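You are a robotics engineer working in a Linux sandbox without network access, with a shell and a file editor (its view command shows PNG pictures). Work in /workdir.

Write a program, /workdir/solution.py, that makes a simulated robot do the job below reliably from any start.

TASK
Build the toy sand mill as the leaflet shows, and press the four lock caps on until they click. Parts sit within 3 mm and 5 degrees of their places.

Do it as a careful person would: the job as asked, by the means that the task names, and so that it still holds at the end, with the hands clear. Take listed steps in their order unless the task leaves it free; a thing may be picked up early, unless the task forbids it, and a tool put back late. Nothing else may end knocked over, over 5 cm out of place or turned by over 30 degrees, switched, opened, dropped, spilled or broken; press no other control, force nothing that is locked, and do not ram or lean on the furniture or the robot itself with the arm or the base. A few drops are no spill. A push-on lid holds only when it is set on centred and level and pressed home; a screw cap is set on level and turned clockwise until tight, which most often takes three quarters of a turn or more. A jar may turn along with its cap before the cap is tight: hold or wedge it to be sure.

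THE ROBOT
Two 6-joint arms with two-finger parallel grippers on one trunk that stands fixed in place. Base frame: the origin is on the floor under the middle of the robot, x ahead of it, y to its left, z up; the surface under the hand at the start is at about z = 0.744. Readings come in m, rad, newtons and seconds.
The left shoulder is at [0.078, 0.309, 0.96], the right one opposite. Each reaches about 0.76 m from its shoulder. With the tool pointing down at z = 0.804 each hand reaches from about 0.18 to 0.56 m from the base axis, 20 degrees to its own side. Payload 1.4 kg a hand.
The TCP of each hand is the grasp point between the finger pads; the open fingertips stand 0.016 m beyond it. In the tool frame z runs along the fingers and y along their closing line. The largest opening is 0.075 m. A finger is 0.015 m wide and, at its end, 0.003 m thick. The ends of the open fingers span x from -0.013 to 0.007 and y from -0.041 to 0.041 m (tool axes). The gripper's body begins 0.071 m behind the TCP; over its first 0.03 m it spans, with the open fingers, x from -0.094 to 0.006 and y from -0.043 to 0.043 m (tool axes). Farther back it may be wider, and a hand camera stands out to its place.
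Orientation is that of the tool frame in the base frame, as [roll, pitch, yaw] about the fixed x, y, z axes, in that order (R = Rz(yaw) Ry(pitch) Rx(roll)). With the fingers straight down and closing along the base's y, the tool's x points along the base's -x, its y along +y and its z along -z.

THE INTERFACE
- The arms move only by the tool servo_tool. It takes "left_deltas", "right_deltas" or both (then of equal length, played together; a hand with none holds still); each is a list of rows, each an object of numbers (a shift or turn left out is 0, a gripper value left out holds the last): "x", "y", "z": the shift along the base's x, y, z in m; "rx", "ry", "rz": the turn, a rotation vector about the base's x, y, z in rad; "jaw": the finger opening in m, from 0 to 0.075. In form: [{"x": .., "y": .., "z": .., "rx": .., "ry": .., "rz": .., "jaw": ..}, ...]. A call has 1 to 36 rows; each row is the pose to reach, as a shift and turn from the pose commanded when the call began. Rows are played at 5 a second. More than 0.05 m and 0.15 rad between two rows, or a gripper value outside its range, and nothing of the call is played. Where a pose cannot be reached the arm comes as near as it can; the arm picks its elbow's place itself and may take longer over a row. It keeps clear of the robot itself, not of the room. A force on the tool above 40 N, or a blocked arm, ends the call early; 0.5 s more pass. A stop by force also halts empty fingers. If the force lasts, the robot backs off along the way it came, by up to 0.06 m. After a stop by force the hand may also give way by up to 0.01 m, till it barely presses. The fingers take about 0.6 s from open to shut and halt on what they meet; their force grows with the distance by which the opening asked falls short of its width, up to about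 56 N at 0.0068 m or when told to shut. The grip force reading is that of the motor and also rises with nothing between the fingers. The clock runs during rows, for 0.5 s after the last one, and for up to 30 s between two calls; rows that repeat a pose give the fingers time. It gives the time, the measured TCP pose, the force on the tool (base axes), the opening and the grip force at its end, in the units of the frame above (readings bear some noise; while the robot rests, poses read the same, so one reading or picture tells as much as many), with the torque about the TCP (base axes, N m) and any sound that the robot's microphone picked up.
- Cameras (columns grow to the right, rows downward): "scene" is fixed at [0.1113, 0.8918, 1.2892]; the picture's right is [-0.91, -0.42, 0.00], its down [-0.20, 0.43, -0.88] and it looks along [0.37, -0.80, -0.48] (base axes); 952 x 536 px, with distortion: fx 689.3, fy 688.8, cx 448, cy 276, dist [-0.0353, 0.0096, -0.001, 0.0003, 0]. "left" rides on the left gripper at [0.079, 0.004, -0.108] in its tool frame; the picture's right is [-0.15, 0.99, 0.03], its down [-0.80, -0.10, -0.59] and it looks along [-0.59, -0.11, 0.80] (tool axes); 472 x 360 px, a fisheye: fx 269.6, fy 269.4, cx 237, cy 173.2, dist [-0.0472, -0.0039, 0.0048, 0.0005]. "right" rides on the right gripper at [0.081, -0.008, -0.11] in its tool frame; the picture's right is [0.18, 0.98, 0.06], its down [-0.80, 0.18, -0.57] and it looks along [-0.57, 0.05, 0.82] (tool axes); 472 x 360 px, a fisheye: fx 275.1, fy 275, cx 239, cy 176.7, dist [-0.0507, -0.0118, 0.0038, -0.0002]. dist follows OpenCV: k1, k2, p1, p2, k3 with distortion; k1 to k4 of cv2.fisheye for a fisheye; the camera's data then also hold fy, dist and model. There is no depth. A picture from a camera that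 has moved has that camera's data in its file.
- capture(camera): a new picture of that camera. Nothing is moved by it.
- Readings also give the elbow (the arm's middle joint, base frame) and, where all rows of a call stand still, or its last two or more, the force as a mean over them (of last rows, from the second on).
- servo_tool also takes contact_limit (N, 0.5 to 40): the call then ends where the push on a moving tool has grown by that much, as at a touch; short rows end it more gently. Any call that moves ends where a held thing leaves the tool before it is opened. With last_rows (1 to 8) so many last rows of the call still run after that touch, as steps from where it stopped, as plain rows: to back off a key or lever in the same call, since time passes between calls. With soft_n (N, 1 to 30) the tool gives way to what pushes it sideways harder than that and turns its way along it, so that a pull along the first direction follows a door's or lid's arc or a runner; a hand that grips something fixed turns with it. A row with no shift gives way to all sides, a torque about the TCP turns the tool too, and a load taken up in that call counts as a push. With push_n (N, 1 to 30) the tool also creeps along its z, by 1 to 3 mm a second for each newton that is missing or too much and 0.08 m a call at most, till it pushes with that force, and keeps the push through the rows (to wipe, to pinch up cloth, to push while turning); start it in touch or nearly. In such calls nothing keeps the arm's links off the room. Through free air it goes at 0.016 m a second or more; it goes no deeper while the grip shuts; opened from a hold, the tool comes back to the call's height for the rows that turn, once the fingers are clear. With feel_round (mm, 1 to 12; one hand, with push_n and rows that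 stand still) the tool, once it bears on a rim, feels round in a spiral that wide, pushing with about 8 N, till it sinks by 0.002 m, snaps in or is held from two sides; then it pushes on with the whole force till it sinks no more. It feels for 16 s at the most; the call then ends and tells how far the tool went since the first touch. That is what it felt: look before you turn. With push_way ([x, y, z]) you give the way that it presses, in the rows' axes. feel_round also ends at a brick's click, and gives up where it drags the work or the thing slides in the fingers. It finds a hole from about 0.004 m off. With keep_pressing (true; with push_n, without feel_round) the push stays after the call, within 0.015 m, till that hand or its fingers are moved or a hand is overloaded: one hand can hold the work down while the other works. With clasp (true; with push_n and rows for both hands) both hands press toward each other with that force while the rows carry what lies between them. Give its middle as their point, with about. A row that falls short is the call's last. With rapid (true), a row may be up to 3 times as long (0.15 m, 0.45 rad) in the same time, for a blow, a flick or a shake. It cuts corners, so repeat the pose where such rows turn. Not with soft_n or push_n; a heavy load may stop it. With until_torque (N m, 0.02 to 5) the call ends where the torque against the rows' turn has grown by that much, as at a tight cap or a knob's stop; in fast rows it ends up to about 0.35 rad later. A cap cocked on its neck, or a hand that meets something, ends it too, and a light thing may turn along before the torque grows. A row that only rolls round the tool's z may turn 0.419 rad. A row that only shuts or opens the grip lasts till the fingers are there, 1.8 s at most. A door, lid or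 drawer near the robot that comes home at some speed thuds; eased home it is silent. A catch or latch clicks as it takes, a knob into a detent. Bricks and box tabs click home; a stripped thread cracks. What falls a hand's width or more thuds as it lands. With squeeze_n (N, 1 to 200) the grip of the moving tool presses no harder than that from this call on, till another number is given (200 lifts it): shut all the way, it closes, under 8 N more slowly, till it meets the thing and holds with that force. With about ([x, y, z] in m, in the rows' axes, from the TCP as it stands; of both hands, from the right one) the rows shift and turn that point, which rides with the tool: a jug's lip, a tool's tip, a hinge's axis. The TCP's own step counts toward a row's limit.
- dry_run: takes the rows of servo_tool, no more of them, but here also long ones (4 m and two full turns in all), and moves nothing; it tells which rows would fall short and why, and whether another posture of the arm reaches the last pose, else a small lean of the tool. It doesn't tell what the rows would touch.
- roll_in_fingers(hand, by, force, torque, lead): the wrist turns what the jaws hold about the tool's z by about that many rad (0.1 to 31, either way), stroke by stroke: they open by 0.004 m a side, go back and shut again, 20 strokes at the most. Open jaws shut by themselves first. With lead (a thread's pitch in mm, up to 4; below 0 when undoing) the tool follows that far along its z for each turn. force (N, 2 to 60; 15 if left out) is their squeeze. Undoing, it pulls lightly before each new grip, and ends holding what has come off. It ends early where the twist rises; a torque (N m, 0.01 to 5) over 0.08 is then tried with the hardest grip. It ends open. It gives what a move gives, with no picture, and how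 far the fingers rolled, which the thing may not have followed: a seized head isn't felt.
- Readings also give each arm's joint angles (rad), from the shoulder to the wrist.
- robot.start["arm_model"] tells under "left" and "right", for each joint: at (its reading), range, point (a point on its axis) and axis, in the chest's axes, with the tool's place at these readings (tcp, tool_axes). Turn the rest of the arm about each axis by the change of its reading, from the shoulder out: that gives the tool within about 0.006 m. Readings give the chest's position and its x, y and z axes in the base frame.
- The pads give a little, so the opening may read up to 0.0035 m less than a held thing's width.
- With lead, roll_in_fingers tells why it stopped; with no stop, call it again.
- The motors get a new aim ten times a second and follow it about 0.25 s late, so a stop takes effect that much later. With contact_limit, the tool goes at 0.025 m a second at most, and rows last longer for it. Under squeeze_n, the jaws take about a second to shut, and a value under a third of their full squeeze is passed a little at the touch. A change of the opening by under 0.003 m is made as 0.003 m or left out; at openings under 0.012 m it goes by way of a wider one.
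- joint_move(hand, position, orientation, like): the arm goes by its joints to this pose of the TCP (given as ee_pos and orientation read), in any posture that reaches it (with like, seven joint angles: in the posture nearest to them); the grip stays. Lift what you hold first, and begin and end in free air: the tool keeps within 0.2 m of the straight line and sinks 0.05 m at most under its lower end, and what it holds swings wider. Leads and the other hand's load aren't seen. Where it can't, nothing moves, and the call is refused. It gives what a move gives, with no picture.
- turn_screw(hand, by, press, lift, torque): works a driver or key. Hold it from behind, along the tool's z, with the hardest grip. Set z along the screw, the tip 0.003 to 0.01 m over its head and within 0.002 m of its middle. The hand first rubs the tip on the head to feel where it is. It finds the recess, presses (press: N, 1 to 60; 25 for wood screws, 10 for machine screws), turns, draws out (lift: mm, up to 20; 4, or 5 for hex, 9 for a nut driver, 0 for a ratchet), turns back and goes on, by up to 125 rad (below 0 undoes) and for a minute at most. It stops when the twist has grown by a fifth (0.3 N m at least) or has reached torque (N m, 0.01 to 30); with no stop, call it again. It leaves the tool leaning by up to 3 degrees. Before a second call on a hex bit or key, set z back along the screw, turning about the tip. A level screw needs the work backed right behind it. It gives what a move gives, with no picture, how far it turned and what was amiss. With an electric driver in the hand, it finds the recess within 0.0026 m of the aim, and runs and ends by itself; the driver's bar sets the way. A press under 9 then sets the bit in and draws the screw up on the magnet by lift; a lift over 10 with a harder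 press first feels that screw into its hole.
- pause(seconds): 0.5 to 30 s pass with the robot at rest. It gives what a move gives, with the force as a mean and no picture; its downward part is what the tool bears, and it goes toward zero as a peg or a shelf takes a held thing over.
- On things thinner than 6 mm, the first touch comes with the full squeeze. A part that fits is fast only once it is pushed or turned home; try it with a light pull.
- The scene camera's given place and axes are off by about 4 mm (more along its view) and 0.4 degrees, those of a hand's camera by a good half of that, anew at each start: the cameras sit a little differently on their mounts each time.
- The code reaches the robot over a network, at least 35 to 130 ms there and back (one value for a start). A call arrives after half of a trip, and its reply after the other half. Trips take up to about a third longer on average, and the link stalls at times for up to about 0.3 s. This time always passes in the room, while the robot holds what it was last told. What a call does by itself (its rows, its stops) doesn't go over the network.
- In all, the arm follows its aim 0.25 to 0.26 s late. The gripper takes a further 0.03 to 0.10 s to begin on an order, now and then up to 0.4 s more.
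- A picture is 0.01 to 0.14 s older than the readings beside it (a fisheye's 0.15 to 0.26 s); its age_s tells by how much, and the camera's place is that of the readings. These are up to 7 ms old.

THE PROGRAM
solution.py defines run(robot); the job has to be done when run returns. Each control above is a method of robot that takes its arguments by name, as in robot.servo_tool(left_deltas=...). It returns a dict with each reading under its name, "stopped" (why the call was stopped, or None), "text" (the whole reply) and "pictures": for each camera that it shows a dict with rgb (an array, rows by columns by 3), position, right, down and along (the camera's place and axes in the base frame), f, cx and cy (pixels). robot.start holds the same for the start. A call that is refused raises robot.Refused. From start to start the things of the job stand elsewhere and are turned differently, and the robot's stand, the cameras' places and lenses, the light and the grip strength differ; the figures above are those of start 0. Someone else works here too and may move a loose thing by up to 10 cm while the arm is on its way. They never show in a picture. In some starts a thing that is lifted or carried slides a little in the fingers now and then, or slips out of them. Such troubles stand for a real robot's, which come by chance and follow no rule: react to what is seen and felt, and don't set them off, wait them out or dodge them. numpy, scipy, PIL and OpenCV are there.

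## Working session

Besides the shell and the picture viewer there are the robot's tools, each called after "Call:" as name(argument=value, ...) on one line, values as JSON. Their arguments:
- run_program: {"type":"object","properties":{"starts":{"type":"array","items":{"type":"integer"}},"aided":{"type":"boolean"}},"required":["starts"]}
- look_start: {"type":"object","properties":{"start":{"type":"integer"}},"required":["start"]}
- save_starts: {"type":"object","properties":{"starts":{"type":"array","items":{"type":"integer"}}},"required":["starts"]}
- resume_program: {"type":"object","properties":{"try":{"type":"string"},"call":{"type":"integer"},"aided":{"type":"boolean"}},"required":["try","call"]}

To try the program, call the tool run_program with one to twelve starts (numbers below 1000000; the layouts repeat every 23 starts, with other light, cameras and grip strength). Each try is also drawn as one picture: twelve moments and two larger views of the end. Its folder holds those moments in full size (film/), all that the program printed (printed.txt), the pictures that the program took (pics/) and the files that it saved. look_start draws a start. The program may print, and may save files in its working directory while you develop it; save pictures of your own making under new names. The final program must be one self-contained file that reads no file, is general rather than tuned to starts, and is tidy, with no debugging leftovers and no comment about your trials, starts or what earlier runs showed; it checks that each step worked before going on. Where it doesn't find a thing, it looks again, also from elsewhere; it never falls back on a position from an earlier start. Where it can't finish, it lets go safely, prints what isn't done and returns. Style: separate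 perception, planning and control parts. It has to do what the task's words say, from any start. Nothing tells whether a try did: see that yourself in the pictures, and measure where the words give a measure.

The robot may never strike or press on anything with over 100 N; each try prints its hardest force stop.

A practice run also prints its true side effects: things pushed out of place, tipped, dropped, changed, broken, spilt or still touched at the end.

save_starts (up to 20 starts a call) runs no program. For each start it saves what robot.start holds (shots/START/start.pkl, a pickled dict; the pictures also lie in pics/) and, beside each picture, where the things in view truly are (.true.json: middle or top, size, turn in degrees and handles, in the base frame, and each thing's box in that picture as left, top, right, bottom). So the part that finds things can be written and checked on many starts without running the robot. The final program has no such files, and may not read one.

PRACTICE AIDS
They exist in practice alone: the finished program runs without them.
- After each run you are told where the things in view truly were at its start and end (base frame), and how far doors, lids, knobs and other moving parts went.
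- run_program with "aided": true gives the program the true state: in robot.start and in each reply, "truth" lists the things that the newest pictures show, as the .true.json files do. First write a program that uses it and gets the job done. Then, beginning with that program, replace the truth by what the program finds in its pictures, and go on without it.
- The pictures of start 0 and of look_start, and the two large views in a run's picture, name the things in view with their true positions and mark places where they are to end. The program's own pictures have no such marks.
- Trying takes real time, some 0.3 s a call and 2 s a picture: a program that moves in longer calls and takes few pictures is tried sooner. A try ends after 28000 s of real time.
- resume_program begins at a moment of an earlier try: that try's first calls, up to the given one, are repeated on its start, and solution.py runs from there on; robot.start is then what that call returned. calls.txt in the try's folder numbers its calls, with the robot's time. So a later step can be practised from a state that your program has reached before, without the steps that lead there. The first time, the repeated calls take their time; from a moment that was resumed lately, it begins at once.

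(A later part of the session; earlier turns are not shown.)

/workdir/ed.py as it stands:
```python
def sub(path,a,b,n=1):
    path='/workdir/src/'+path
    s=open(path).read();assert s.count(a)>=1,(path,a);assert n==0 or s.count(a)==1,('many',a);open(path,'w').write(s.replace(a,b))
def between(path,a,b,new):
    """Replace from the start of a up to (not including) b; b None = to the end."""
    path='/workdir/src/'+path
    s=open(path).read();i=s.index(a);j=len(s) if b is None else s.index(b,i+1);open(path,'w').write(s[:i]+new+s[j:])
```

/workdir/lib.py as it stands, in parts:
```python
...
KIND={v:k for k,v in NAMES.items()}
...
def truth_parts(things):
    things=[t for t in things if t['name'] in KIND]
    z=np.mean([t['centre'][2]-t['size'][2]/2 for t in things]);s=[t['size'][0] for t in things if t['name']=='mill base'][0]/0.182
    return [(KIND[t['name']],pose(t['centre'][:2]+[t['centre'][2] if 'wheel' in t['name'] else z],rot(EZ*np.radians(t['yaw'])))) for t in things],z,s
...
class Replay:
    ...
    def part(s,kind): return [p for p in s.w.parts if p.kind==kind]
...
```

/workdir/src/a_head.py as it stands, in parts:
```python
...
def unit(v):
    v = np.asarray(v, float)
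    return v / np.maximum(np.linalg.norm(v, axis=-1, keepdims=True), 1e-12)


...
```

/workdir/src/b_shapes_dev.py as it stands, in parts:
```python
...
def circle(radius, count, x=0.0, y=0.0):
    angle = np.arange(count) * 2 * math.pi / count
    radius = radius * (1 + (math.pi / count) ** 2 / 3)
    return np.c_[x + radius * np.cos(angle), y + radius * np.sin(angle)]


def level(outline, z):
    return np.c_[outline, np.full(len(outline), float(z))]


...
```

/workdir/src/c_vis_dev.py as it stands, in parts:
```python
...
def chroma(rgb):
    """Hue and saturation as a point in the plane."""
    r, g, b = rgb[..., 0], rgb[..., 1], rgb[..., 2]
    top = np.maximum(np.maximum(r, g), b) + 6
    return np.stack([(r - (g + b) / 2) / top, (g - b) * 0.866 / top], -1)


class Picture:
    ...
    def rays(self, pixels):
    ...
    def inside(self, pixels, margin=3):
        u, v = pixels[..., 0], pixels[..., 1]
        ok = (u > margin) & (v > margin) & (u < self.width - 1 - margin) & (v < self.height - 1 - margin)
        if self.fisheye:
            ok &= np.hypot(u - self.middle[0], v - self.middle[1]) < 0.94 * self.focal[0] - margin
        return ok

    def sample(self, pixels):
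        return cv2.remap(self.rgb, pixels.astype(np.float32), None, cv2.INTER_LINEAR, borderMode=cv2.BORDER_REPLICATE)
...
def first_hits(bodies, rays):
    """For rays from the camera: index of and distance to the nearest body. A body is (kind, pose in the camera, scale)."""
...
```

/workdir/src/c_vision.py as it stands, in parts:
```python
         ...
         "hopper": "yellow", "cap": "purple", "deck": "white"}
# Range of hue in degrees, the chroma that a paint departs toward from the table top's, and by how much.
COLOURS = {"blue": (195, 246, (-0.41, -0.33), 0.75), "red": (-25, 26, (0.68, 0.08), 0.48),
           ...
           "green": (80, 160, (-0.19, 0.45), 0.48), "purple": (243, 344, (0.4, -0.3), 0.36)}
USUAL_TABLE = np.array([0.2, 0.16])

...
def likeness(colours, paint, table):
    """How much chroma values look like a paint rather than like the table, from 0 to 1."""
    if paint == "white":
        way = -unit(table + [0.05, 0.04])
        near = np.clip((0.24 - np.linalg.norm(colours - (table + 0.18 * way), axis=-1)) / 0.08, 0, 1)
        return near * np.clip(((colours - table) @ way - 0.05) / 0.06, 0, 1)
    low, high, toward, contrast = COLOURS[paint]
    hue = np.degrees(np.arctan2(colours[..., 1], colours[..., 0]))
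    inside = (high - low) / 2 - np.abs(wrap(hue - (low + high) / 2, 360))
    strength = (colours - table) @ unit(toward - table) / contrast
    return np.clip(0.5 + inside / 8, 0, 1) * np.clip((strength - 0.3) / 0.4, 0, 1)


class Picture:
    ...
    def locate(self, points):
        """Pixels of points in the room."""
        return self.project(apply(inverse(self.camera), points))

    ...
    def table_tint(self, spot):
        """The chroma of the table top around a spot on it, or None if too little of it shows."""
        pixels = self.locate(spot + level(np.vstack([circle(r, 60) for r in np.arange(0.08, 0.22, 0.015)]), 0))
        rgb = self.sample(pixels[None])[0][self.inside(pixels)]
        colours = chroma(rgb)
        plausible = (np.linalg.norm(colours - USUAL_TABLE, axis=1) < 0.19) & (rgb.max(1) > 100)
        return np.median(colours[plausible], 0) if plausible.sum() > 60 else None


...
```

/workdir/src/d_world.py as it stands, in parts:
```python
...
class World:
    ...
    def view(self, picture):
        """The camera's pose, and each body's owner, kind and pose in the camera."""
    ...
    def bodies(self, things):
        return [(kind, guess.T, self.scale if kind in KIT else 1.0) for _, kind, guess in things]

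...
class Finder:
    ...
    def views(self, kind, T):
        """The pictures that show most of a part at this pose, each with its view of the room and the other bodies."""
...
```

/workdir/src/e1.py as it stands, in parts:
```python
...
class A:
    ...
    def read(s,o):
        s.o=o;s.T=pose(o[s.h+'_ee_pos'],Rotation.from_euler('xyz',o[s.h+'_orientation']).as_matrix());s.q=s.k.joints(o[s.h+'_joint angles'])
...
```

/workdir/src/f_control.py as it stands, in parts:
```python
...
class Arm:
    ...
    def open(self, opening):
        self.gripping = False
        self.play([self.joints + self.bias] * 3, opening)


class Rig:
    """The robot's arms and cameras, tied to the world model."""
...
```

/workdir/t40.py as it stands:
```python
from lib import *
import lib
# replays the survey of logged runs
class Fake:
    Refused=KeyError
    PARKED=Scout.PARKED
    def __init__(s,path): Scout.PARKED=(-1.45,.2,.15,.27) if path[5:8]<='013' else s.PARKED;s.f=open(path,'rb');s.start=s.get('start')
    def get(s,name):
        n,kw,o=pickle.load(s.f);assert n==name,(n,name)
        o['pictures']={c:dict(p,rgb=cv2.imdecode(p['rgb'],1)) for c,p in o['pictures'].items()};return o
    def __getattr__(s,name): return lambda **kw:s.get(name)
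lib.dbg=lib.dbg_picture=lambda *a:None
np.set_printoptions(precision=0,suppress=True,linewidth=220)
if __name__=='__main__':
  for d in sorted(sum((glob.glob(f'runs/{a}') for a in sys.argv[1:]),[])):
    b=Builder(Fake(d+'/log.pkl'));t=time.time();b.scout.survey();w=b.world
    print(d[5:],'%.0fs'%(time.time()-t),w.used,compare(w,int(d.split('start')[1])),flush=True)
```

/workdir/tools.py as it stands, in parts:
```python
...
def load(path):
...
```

```bash
cd /workdir && sed -n 130,172p src/f_control.py && cat > t102.py <<'EOF'
from lib import *
import json
from multiprocessing import Pool
class R0:
    def __init__(s,st): s.start=st
def mode(rgb,lo=70):
    rgb=rgb[rgb.max(1)>lo]
    if len(rgb)<30: return None
    rgb=rgb[::max(len(rgb)//600,1)];c=chroma(rgb)
    d=np.linalg.norm(c[:,None]-c[None],axis=2)<0.05
    k=d[d.sum(1).argmax()]
    return np.median(rgb[k],0)
def one(n):
    st=pickle.load(open(f'shots/{n}/start.pkl','rb'))
    allth={};TH={}
    for c in ('scene','left','right'):
        TH[c]=json.load(open(f'shots/{n}/pics/000_{c}.true.json'))['things']
        for t in TH[c]: allth[(t['name'],tuple(t['centre']))]=t
    parts,z,s=truth_parts(list(allth.values()))
    rig=Rig(R0(st));w=rig.world;out={}
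    for p in rig.first_pictures:
        cam,th=w.view(p);B=w.bodies(th)
        u,v=np.meshgrid(np.arange(1.5,p.width,4),np.arange(1.5,p.height,4));px=np.stack([u,v],-1)
        wh=first_hits(B,p.rays(px.reshape(-1,2)))[0].reshape(u.shape)
        kinds=np.array([b[0] for b in B]+[''])[wh]
        small=cv2.blur(p.rgb.astype(np.float32),(4,4))[2::4,2::4]
        m=(kinds=='beam') if p.name=='scene' else np.isin(kinds,['finger+','finger-','palm'])&p.inside(px,8)
        m=ndimage.binary_erosion(m,iterations=2)
        o={'grey':np.median(small[m],0) if m.sum()>10 else None,'ngrey':m.sum(),'greys':small[m]}
        x,y=np.meshgrid(np.arange(0.22,0.5,0.01),np.arange(-0.42,0.42,0.01))
        q=p.locate(level(np.c_[x.ravel(),y.ravel()],z));q=q[p.inside(q)];q=q[first_hits(B,p.rays(q))[0]<0]
        o['tables']=p.sample(q[None])[0] if len(q) else np.zeros((0,3))
        o['table']=mode(o['tables'])
        for t in TH[p.name]:
            if t['name'] in KIND and KIND[t['name']] in('base','hopper','sieve','deck'):
                l,tp,r,b=t['box']
                if min(l,tp)>5 and r<p.width-5 and b<p.height-5:
                    a=p.rgb[int(tp+.25*(b-tp)):int(b-.25*(b-tp))+1,int(l+.25*(r-l)):int(r-.25*(r-l))+1].reshape(-1,3).astype(np.float32)
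                    o[KIND[t['name']]]=mode(a,100)
        out[p.name]=o
    return n,out
if __name__=='__main__':
    ns=sorted(int(d) for d in os.listdir('shots'))
    with Pool(os.cpu_count()) as P: R=dict(P.map(one,ns))
    pickle.dump(R,open('dat/colours2.pkl','wb'))
EOF
time python3 t102.py && cat > t103.py <<'EOF'
from lib import *
R=pickle.load(open('dat/colours2.pkl','rb'))
S=800
ims=[]
for bal in (0,1):
    im=np.full((S,S,3),40,np.uint8)
    def P(c): return (int(S/2+c[0]*S/2/0.85),int(S/2-c[1]*S/2/0.85))
    for g in np.arange(-.8,.81,.1):
        cv2.line(im,P((g,-1)),P((g,1)),(70,70,70) if abs(g)>.01 else (150,150,150));cv2.line(im,P((-1,g)),P((1,g)),(70,70,70) if abs(g)>.01 else (150,150,150))
    acc={}
    for n,o in R.items():
        for c,d in o.items():
            if d['grey'] is None: print(n,c,'nogrey');continue
            g=d['grey'].mean()/d['grey'] if bal else 1
            for k in('grey','table','base','hopper','sieve','deck'):
                if d.get(k) is not None:
                    m=d[k]*g;acc.setdefault((k,c=='scene'),[]).append(chroma(m))
                    col=tuple(map(int,np.clip(m,0,255))) if k!='grey' else (0,255,255)
                    cv2.circle(im,P(chroma(m)),2,col,-1 if c=='scene' else 1)
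    for k,v in sorted(acc.items()):
        v=np.array(v);print(bal,k,len(v),np.median(v,0).round(3),(1.48*np.median(np.abs(v-np.median(v,0)),0)).round(3))
    ims.append(im)
cv2.imwrite('v/chroma.png',np.hstack(ims)[...,::-1])
L=[(np.linalg.norm(chroma(d['table'])-USUAL_TABLE),n,c,chroma(d['table']).round(2),d['table'],chroma(d['grey']).round(2)) for n,o in R.items() for c,d in o.items() if d['table'] is not None and d['grey'] is not None]
for l in sorted(L,key=lambda l:-l[0])[:32]: print('%.2f'%l[0],*l[1:])
print()
for l in sorted(L,key=lambda l:-np.linalg.norm(l[-1]))[:12]: print('%.2f'%l[0],*l[1:])
EOF
python3 t103.py
```

```text
        self.follow(np.linspace(self.joints, q, int(np.linalg.norm(error[:3]) / 0.004) + 3)[1:], free=free)

    def settle(self, T, focus, weights, tolerance, free=True):
        """Nudge until the weighted miss is within the tolerance."""
        for _ in range(4):
            if np.linalg.norm(self.miss(T, focus) * weights) < tolerance:
                break
            self.nudge(T, focus, weights, free)
            dbg("     settle", self.miss(T, focus) * 1000)  # dev

    def press(self, force, focus, sink):
        """Press down through a point on the tool, and ease off. The force is plumb once that has sunk this far."""
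        q = self.kin.inverse(shifted(self.kin.forward(self.joints), -sink * EZ))
        twists = np.outer([0.25, 0.5, 0.75, 1, 1, 1, 1, 0.6, 0.3, 0.1], self.bearing(q, force, focus))
        self.play([q + twist + self.lead(q, 0.7 * np.tanh(twist / 0.01)) for twist in twists])

    def grip(self):
        self.play([self.joints + self.bias] * 5, 0.0)
        self.gripping = True

    def open(self, opening):
        self.gripping = False
        self.play([self.joints + self.bias] * 3, opening)


class Rig:
    """The robot's arms and cameras, tied to the world model."""

    def __init__(self, robot):
        self.robot, self.world, self.clicks = robot, World(robot.start), 0
        self.arms = {hand: Arm(self, hand) for hand in HANDS}
        self.read(robot.start)
        self.first_pictures = [Picture(hand, robot.start["pictures"][hand], self.world.postures) for hand in HANDS]

    def read(self, reply):
        """Take in a reply. Tells whether something clicked home."""
        self.world.advance({hand: arm.read(reply) for hand, arm in self.arms.items()})
        clicked = any(sound in str(reply.get("heard")) for sound in ("click", "snap"))
        self.clicks += clicked
        return clicked

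    def snap(self, camera):
        return Picture(camera, self.robot.capture(camera=camera)["pictures"][camera], self.world.postures)multiprocessing.pool.RemoteTraceback: 
"""
Traceback (most recent call last):
  File "/workdir/t102.py", line 36, in one
    l,tp,r,b=t['box']
             ~^^^^^^^
KeyError: 'box'
"""

The above exception was the direct cause of the following exception:

Traceback (most recent call last):
  File "/workdir/t102.py", line 44, in <module>
    with Pool(os.cpu_count()) as P: R=dict(P.map(one,ns))
                                           ~~~~~^^^^^^^^
KeyError: 'box'

real	0m3.587s
user	0m4.444s
sys	0m0.417s
python3.13: can't open file '/workdir/t103.py': [Errno 2] No such file or directory
```

View /workdir/v/chroma.png

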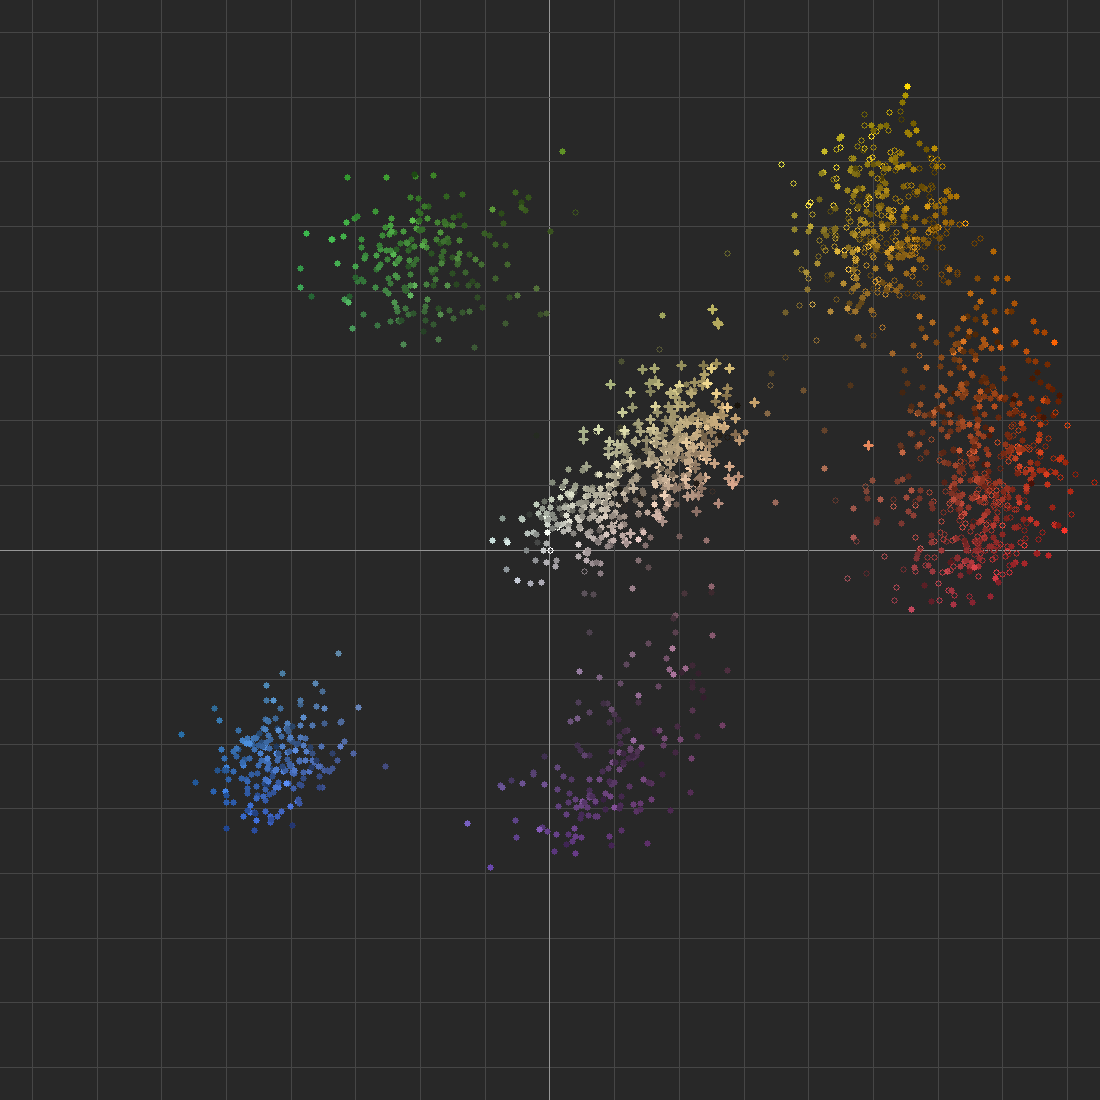

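```bash
cd /workdir && sed -i "s/if t\['name'\] in KIND and KIND/if 'box' in t and t['name'] in KIND and KIND/" t102.py && time python3 t102.py; cat > t103.py <<'EOF'
from lib import *
R=pickle.load(open('dat/colours2.pkl','rb'))
S=800
ims=[]
for bal in (0,1):
    im=np.full((S,S,3),40,np.uint8)
    def P(c): return (int(S/2+c[0]*S/2/0.85),int(S/2-c[1]*S/2/0.85))
    for g in np.arange(-.8,.81,.1):
        cv2.line(im,P((g,-1)),P((g,1)),(70,70,70) if abs(g)>.01 else (150,150,150));cv2.line(im,P((-1,g)),P((1,g)),(70,70,70) if abs(g)>.01 else (150,150,150))
    acc={}
    for n,o in R.items():
        for c,d in o.items():
            if d['grey'] is None: print(n,c,'nogrey');continue
            g=d['grey'].mean()/d['grey'] if bal else 1
            for k in('grey','table','base','hopper','sieve','deck'):
                if d.get(k) is not None:
                    m=d[k]*g;acc.setdefault((k,c=='scene'),[]).append(chroma(m))
                    col=tuple(map(int,np.clip(m,0,255))) if k!='grey' else (0,255,255)
                    cv2.circle(im,P(chroma(m)),2,col,-1 if c=='scene' else 1)
    for k,v in sorted(acc.items()):
        v=np.array(v);print(bal,k,len(v),np.median(v,0).round(3),(1.48*np.median(np.abs(v-np.median(v,0)),0)).round(3))
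    ims.append(im)
cv2.imwrite('v/chroma.png',np.hstack(ims)[...,::-1])
L=[(np.linalg.norm(chroma(d['table'])-USUAL_TABLE),n,c,chroma(d['table']).round(2),d['table'],chroma(d['grey']).round(2)) for n,o in R.items() for c,d in o.items() if d['table'] is not None and d['grey'] is not None]
for l in sorted(L,key=lambda l:-l[0])[:32]: print('%.2f'%l[0],*l[1:])
print()
for l in sorted(L,key=lambda l:-np.linalg.norm(l[-1]))[:12]: print('%.2f'%l[0],*l[1:])
EOF
python3 t103.py
```

```text
0 ('base', False) 326 [-0.461 -0.351] [0.043 0.044]
0 ('deck', False) 315 [0.053 0.05 ] [0.056 0.044]
0 ('grey', False) 398 [0.015 0.011] [0.052 0.042]
0 ('hopper', False) 251 [0.543 0.555] [0.066 0.087]
0 ('sieve', False) 259 [0.704 0.058] [0.046 0.079]
0 ('table', False) 398 [0.195 0.159] [0.058 0.066]
1 ('base', False) 326 [-0.459 -0.356] [0.04  0.041]
1 ('deck', False) 315 [0.043 0.04 ] [0.021 0.017]
1 ('grey', False) 398 [0. 0.] [0. 0.]
1 ('hopper', False) 251 [0.542 0.561] [0.056 0.084]
1 ('sieve', False) 259 [0.701 0.054] [0.045 0.087]
1 ('table', False) 398 [0.185 0.155] [0.036 0.054]
0.28 1069 left [-0.01 -0.03] [178. 177. 183.] [-0.03 -0.04]
0.25 163 left [0.31 0.39] [156. 143.  70.] [0.07 0.09]
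0.22 1138 right [0.02 0.03] [254.  254.  243.5] [0.02 0.03]
0.21 11 right [ 0.08 -0.01] [209. 191. 194.] [ 0.06 -0.02]
0.21 163 right [0.28 0.36] [193. 179.  97.] [0.03 0.06]
0.21 80 right [0.03 0.03] [254. 250. 240.] [0.13 0.05]
0.21 1147 right [0.29 0.35] [214. 194. 106.] [0.03 0.03]
0.20 34 left [0.06 0.01] [179. 170. 167.] [0.03 0.01]
0.20 1098 left [0.32 0.32] [174. 149.  83.] [0.08 0.03]
0.19 80 left [0.03 0.06] [202. 202. 188.] [0.05 0.09]
0.18 1081 left [0.29 0.32] [209. 187. 107.] [0.09 0.08]
0.18 27 left [0.3  0.31] [184. 160.  93.] [0.05 0.1 ]
0.17 1002 left [0.03 0.13] [159. 167. 141.] [-0.16 -0.07]
0.17 1149 left [0.31 0.29] [179. 154.  91.] [0.1  0.06]
0.17 1138 left [0.11 0.02] [191.  170.5 167. ] [0.08 0.01]
0.17 1147 left [0.26 0.32] [221. 203. 120.] [0.05 0.04]
0.17 1075 right [0.12 0.02] [206. 183. 179.] [-0.02 -0.07]
0.16 1023 right [0.06 0.08] [218. 215. 195.] [0.01 0.01]
0.16 16 right [0.16 0.31] [233. 239. 150.] [0.02 0.11]
0.16 1149 right [0.3  0.29] [197. 170. 103.] [0.09 0.03]
0.16 57 left [0.08 0.06] [171. 164. 151.] [0.05 0.05]
0.15 1141 left [0.28 0.29] [161. 142.  86.] [0.06 0.08]
0.15 57 right [0.08 0.07] [165. 158. 145.] [0.03 0.01]
0.15 1089 right [0.08 0.06] [168. 160. 147.] [-0.06 -0.01]
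0.15 34 right [0.11 0.04] [218. 198. 188.] [0.08 0.02]
0.15 1090 left [0.12 0.03] [168. 151. 144.] [-0.08 -0.08]
0.15 1002 right [0.05 0.17] [179. 188. 150.] [-0.12  0.01]
0.15 1046 right [0.07 0.1 ] [195. 193. 170.] [0.09 0.03]
0.15 1148 right [0.33 0.22] [222. 176. 117.] [0.12 0.05]
0.14 1092 left [0.08 0.08] [239. 230. 208.] [0.1 0.1]
0.14 11 left [0.09 0.06] [171. 161. 148.] [0.12 0.1 ]
0.14 1092 right [0.12 0.05] [184. 167. 157.] [0.15 0.06]

0.17 1002 left [0.03 0.13] [159. 167. 141.] [-0.16 -0.07]
0.07 1115 left [0.14 0.13] [236. 221. 185.] [0.13 0.1 ]
0.14 1092 right [0.12 0.05] [184. 167. 157.] [0.15 0.06]
0.12 1046 left [0.08 0.17] [178. 182. 145.] [0.07 0.14]
0.14 11 left [0.09 0.06] [171. 161. 148.] [0.12 0.1 ]
0.06 1125 right [0.26 0.18] [246. 208. 155.] [0.12 0.1 ]
0.13 1152 left [0.33 0.17] [169. 128.  94.] [0.15 0.03]
0.12 1001 right [0.27 0.25] [205. 178. 117.] [0.12 0.09]
0.11 1032 right [0.3  0.21] [251. 205. 142.] [0.12 0.09]
0.14 1092 left [0.08 0.08] [239. 230. 208.] [0.1 0.1]
0.10 1042 left [0.14 0.24] [163. 163. 117.] [-0.14 -0.02]
0.21 80 right [0.03 0.03] [254. 250. 240.] [0.13 0.05]
real	0m16.190s
user	0m24.021s
sys	0m1.114s
```

```bash
cd /workdir && cat > vs.py <<'EOF'
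import cv2,numpy as np,sys
rows=[]
for n in sys.argv[1:]:
    ims=[cv2.imread(f'shots/{n}/pics/000_{c}.png') for c in('scene','left','right')]
    ims=[cv2.resize(i,(int(i.shape[1]*260/i.shape[0]),260),interpolation=cv2.INTER_AREA) for i in ims]
    r=np.hstack(ims);cv2.putText(r,str(n),(5,20),0,.7,(255,255,255),2);rows.append(r)
cv2.imwrite('v/a.jpg',np.vstack(rows))
EOF
python3 vs.py 1069 1138 1002
```

```text
(no output)
```

View /workdir/v/a.jpg

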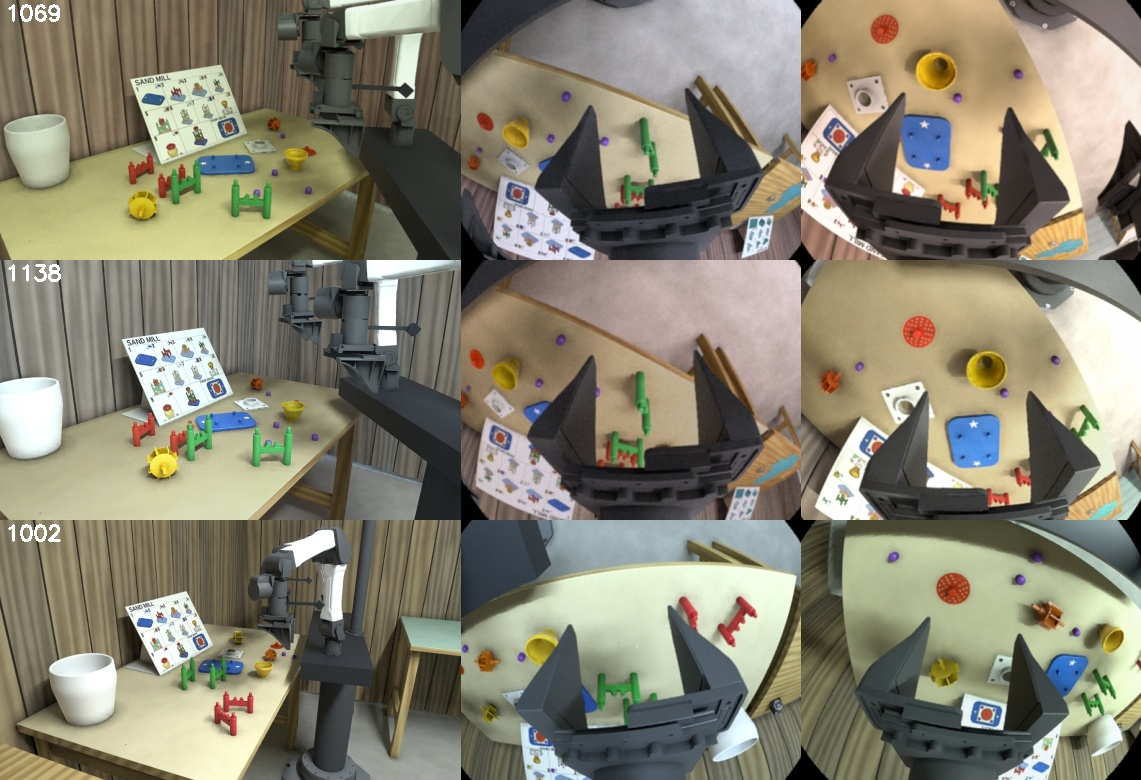

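```bash
cd /workdir && python3 - <<'EOF'
from ed import *
between('c_vision.py','# Range of hue in degrees','USUAL_TABLE = ','''# Range of hue in degrees, the chroma that a paint departs toward from the table top's, and by how much at most.
COLOURS = {"blue": (195, 246, (-0.46, -0.37), 0.75), "red": (-25, 26, (0.74, 0.07), 0.48),
           "orange": (0, 37, (0.68, 0.23), 0.38), "yellow": (27, 66, (0.53, 0.55), 0.38),
           "green": (80, 160, (-0.24, 0.49), 0.48), "purple": (243, 344, (0.4, -0.3), 0.36)}
''')
sub('c_vision.py','''    strength = (colours - table) @ unit(toward - table) / contrast
''','''    strength = (colours - table) @ unit(toward - table) / min(contrast, np.linalg.norm(toward - table))
''')
sub('c_vision.py','''        plausible = (np.linalg.norm(colours - USUAL_TABLE, axis=1) < 0.19) & (rgb.max(1) > 100)
        return np.median(colours[plausible], 0) if plausible.sum() > 60 else None''','''        wooden = (np.linalg.norm(colours - 1.4 * USUAL_TABLE, axis=1) < 0.295) & (rgb.max(1) > 100)
        return np.median(colours[wooden], 0) if wooden.sum() > 60 else None''')
EOF
diff bak/src_024/c_vision.py src/c_vision.py; cat ed.py; time python3 t40.py '024*163'
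```

```text
9,12c9,12
< # Range of hue in degrees, the chroma that a paint departs toward from the table top's, and by how much.
< COLOURS = {"blue": (195, 246, (-0.41, -0.33), 0.75), "red": (-25, 26, (0.68, 0.08), 0.48),
<            "orange": (0, 37, (0.6, 0.22), 0.38), "yellow": (27, 66, (0.47, 0.49), 0.38),
<            "green": (80, 160, (-0.19, 0.45), 0.48), "purple": (243, 344, (0.4, -0.3), 0.36)}
---
> # Range of hue in degrees, the chroma that a paint departs toward from the table top's, and by how much at most.
> COLOURS = {"blue": (195, 246, (-0.46, -0.37), 0.75), "red": (-25, 26, (0.74, 0.07), 0.48),
>            "orange": (0, 37, (0.68, 0.23), 0.38), "yellow": (27, 66, (0.53, 0.55), 0.38),
>            "green": (80, 160, (-0.24, 0.49), 0.48), "purple": (243, 344, (0.4, -0.3), 0.36)}
32c32
<     strength = (colours - table) @ unit(toward - table) / contrast
---
>     strength = (colours - table) @ unit(toward - table) / min(contrast, np.linalg.norm(toward - table))
102,103c102,103
<         plausible = (np.linalg.norm(colours - USUAL_TABLE, axis=1) < 0.19) & (rgb.max(1) > 100)
<         return np.median(colours[plausible], 0) if plausible.sum() > 60 else None
---
>         wooden = (np.linalg.norm(colours - 1.4 * USUAL_TABLE, axis=1) < 0.295) & (rgb.max(1) > 100)
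>         return np.median(colours[wooden], 0) if wooden.sum() > 60 else None
def sub(path,a,b,n=1):
    path='/workdir/src/'+path
    s=open(path).read();assert s.count(a)>=1,(path,a);assert n==0 or s.count(a)==1,('many',a);open(path,'w').write(s.replace(a,b))
def between(path,a,b,new):
    """Replace from the start of a up to (not including) b; b None = to the end."""
    path='/workdir/src/'+path
    s=open(path).read();i=s.index(a);j=len(s) if b is None else s.index(b,i+1);open(path,'w').write(s[:i]+new+s[j:])
024_start163 9s 220 missing [] dz 1.7 ds -0.0004 gauge 2.3mm 1.0014 worst 0.7 mm (small) yaw 0.5
real	0m9.334s
user	0m8.782s
sys	0m0.161s
```

```bash
cd /workdir && (time python3 t40.py '023*' > o1 2>&1 &  python3 t40.py '024*' > o2 2>&1; wait); cat o1 o2; cat t94.py; ls cs | wc -l
```

```text
023_start143 10s 220 missing [] dz 2.9 ds 0.0010 gauge 2.7mm 0.9999 worst 0.6 mm (short) yaw 0.6
023_start144 9s 220 missing [] dz -3.9 ds 0.0096 gauge 4.5mm 0.9943 worst 0.7 mm (big) yaw 0.8
023_start145 9s 220 missing [] dz 0.7 ds 0.0008 gauge 5.0mm 1.0011 worst 0.8 mm (cap) yaw 0.8
023_start146 8s 220 missing [] dz 0.5 ds -0.0006 gauge 2.8mm 1.0028 worst 0.8 mm (short) yaw 2.2
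023_start147 8s 220 missing [] dz 1.0 ds 0.0009 gauge 1.5mm 1.0014 worst 0.8 mm (short) yaw 0.8
023_start148 10s 220 missing [] dz 0.9 ds 0.0042 gauge 2.4mm 0.9969 worst 0.7 mm (big) yaw 0.4
023_start149 10s 220 missing [] dz 2.8 ds -0.0039 gauge 6.1mm 1.0044 worst 1.5 mm (hopper) yaw 1.0
023_start150 8s 220 missing [] dz 0.7 ds 0.0007 gauge 1.0mm 1.0001 worst 1.0 mm (hopper) yaw 0.7
023_start151 9s 220 missing [] dz -1.8 ds 0.0022 gauge 3.5mm 0.9993 worst 0.9 mm (big) yaw 0.5
023_start152 8s 220 missing [] dz -1.2 ds -0.0018 gauge 1.2mm 0.9998 worst 0.9 mm (cap) yaw 0.9
023_start153 11s 220 missing [] dz 1.7 ds 0.0014 gauge 3.9mm 1.0004 worst 0.7 mm (small) yaw 0.5
023_start154 10s 220 missing [] dz -1.0 ds 0.0050 gauge 7.1mm 0.9944 worst 1.0 mm (hopper) yaw 0.4
024_start150 9s 220 missing [] dz 0.7 ds 0.0008 gauge 1.0mm 1.0003 worst 1.0 mm (hopper) yaw 0.7
024_start155 10s 220 missing [] dz -2.2 ds 0.0065 gauge 5.0mm 0.9917 worst 0.9 mm (hopper) yaw 0.9
024_start156 9s 220 missing [] dz 2.0 ds 0.0004 gauge 3.0mm 1.0003 worst 0.8 mm (cap) yaw 0.4
024_start157 11s 220 missing [] dz -0.9 ds 0.0021 gauge 3.2mm 1.0014 worst 0.7 mm (cap) yaw 0.4
024_start158 9s 220 missing [] dz 0.2 ds 0.0032 gauge 0.8mm 0.9994 worst 0.7 mm (sieve) yaw 0.4
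024_start159 8s 220 missing [] dz -2.4 ds 0.0108 gauge 4.2mm 0.9908 worst 0.6 mm (tall) yaw 0.9
024_start160 8s 220 missing [] dz 4.2 ds -0.0048 gauge 4.2mm 1.0038 worst 0.7 mm (tall) yaw 0.5
024_start161 9s 220 missing [] dz 0.8 ds -0.0029 gauge 1.3mm 1.0007 worst 1.0 mm (big) yaw 1.7
024_start162 10s 220 missing [] dz 1.3 ds -0.0013 gauge 1.3mm 0.9986 worst 0.6 mm (sieve) yaw 0.2
024_start163 9s 220 missing [] dz 1.7 ds -0.0004 gauge 2.3mm 1.0014 worst 0.7 mm (small) yaw 0.5
024_start164 9s 220 missing [] dz -0.4 ds 0.0004 gauge 3.2mm 0.9970 worst 0.7 mm (tall) yaw 0.9
024_start165 8s 220 missing [] dz 0.2 ds -0.0036 gauge 3.9mm 1.0030 worst 0.7 mm (cap) yaw 0.7
from lib import *
import pickle
out=[]
fs=sorted(glob.glob('cs/*.pkl'))[int(sys.argv[1])::2]
for f in fs:
    w,part,pics,t=load_case(f);w.rng=np.random.default_rng(0);part.known=False
    if t is None and '022' not in f: continue
    A=[(p.camera[:3,3],p.camera[:3,:3]@p.rays(np.array([p.middle+[0,-60]]))[0]) for p in pics if p.name!='scene']
    M=sum(np.eye(3)-np.outer(d,d) for o,d in A)+np.diag([0,0,.05]);c=np.linalg.solve(M,sum((np.eye(3)-np.outer(d,d))@o for o,d in A)+[0,0,.05*w.table_height])
    if np.linalg.norm(w.middle(part)-c)>.06: w.suppose(part,pose(c))
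    S=[]
    for p in pics: w.observe(p);S.append(Silhouette(w,p,part,.12,170))
    fd=Finder(w,pics,12)
    s=f[3:-4].replace('_start','_')+' tilt %s'%(t and t['tilt'])
    for nm,ms in (('L',fd.lying_matches(part,1.)),('T',fd.tumbled_matches(part,S))):
        ms=[m for m in ms if m.share>.62]
        if not ms: s+=' | %s -'%nm;continue
        m=max(ms,key=lambda m:m.grade);c_=apply(m.T,part.shape.centre)
        s+=' | %s %.2f %.2f %s lean %d low %.0f'%(nm,m.grade,m.share,'?' if t is None else 'near' if np.linalg.norm(c_-t['centre'])<.02 else 'FAR',np.degrees(lean_of(part.kind,m.T)),1000*(apply(m.T,part.shape.corners*w.scale)[:,2].min()-w.table_height))
    print(s,flush=True)
153
real	1m50.171s
user	1m41.616s
sys	0m0.854s
```

```bash
cd /workdir && python3 - <<'EOF'
s=open('t94.py').read()
s=s.replace("""    print(s,flush=True)""","""        s+=' v'+''.join(v[0].name[0] for v in fd.views(part.kind,m.T))
    print(s,flush=True)""")
open('t94.py','w').write(s)
EOF
(timeout 570 python3 t94.py 0 > o1 2>&1 & timeout 570 python3 t94.py 1 > o2 2>&1; wait); sort o1 o2 > o3; wc -l o3; echo; grep -c "L - | T -" o3; grep "L - | T -\|FAR\|vs\b\|vss\b" o3
```

```text
147 o3

8
cap_016_3_331 tilt 0 | L 0.14 0.62 FAR lean 90 low -0 vss | T 0.56 1.00 near lean 10 low 10 vlss
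cap_016_3_613 tilt 0 | L 1.05 1.00 FAR lean 90 low 0 vrrss | T 1.00 1.00 FAR lean 87 low -1 vrrss
cap_016_4_713 tilt 90 | L 0.50 1.00 FAR lean 119 low 0 vss | T -
cap_016_4_721 tilt 90 | L - | T 0.46 1.00 FAR lean 89 low 14 vr
cap_016_4_770 tilt 90 | L 0.48 1.00 FAR lean 119 low 0 vss | T -
cap_016_4_780 tilt 90 | L 0.48 1.00 FAR lean 119 low 0 vss | T -
cap_016_9_368 tilt 180 | L 0.36 0.94 FAR lean 90 low 0 vr | T -
cap_020_10_493 tilt 1 | L - | T -
cap_020_10_548 tilt 1 | L - | T -
cap_020_12_393 tilt 90 | L - | T 0.36 1.00 FAR lean 1 low 184 vlss
cap_020_4_316 tilt 90 | L 0.89 1.00 near lean 90 low 0 vss | T 0.83 1.00 near lean 90 low -4 vss
deck_016_9_262 tilt 0 | L 0.75 1.00 near lean 0 low 0 vrrs | T 0.37 1.00 FAR lean 93 low -8 vss
deck_020_10_252 tilt 0 | L - | T 0.48 0.98 FAR lean 49 low 13 vr
deck_020_10_258 tilt 0 | L - | T -
deck_020_10_268 tilt 0 | L - | T -
deck_020_12_239 tilt 8 | L - | T -
deck_020_12_251 tilt 8 | L - | T -
deck_020_12_260 tilt 8 | L - | T -
deck_022_142_209 tilt None | L - | T 0.35 1.00 ? lean 112 low 30 vss
deck_022_142_35 tilt None | L - | T -
small_016_3_170 tilt 125 | L 0.43 0.84 near lean 35 low 0 vssrr | T 0.33 0.78 FAR lean 31 low 9 vssrr
```

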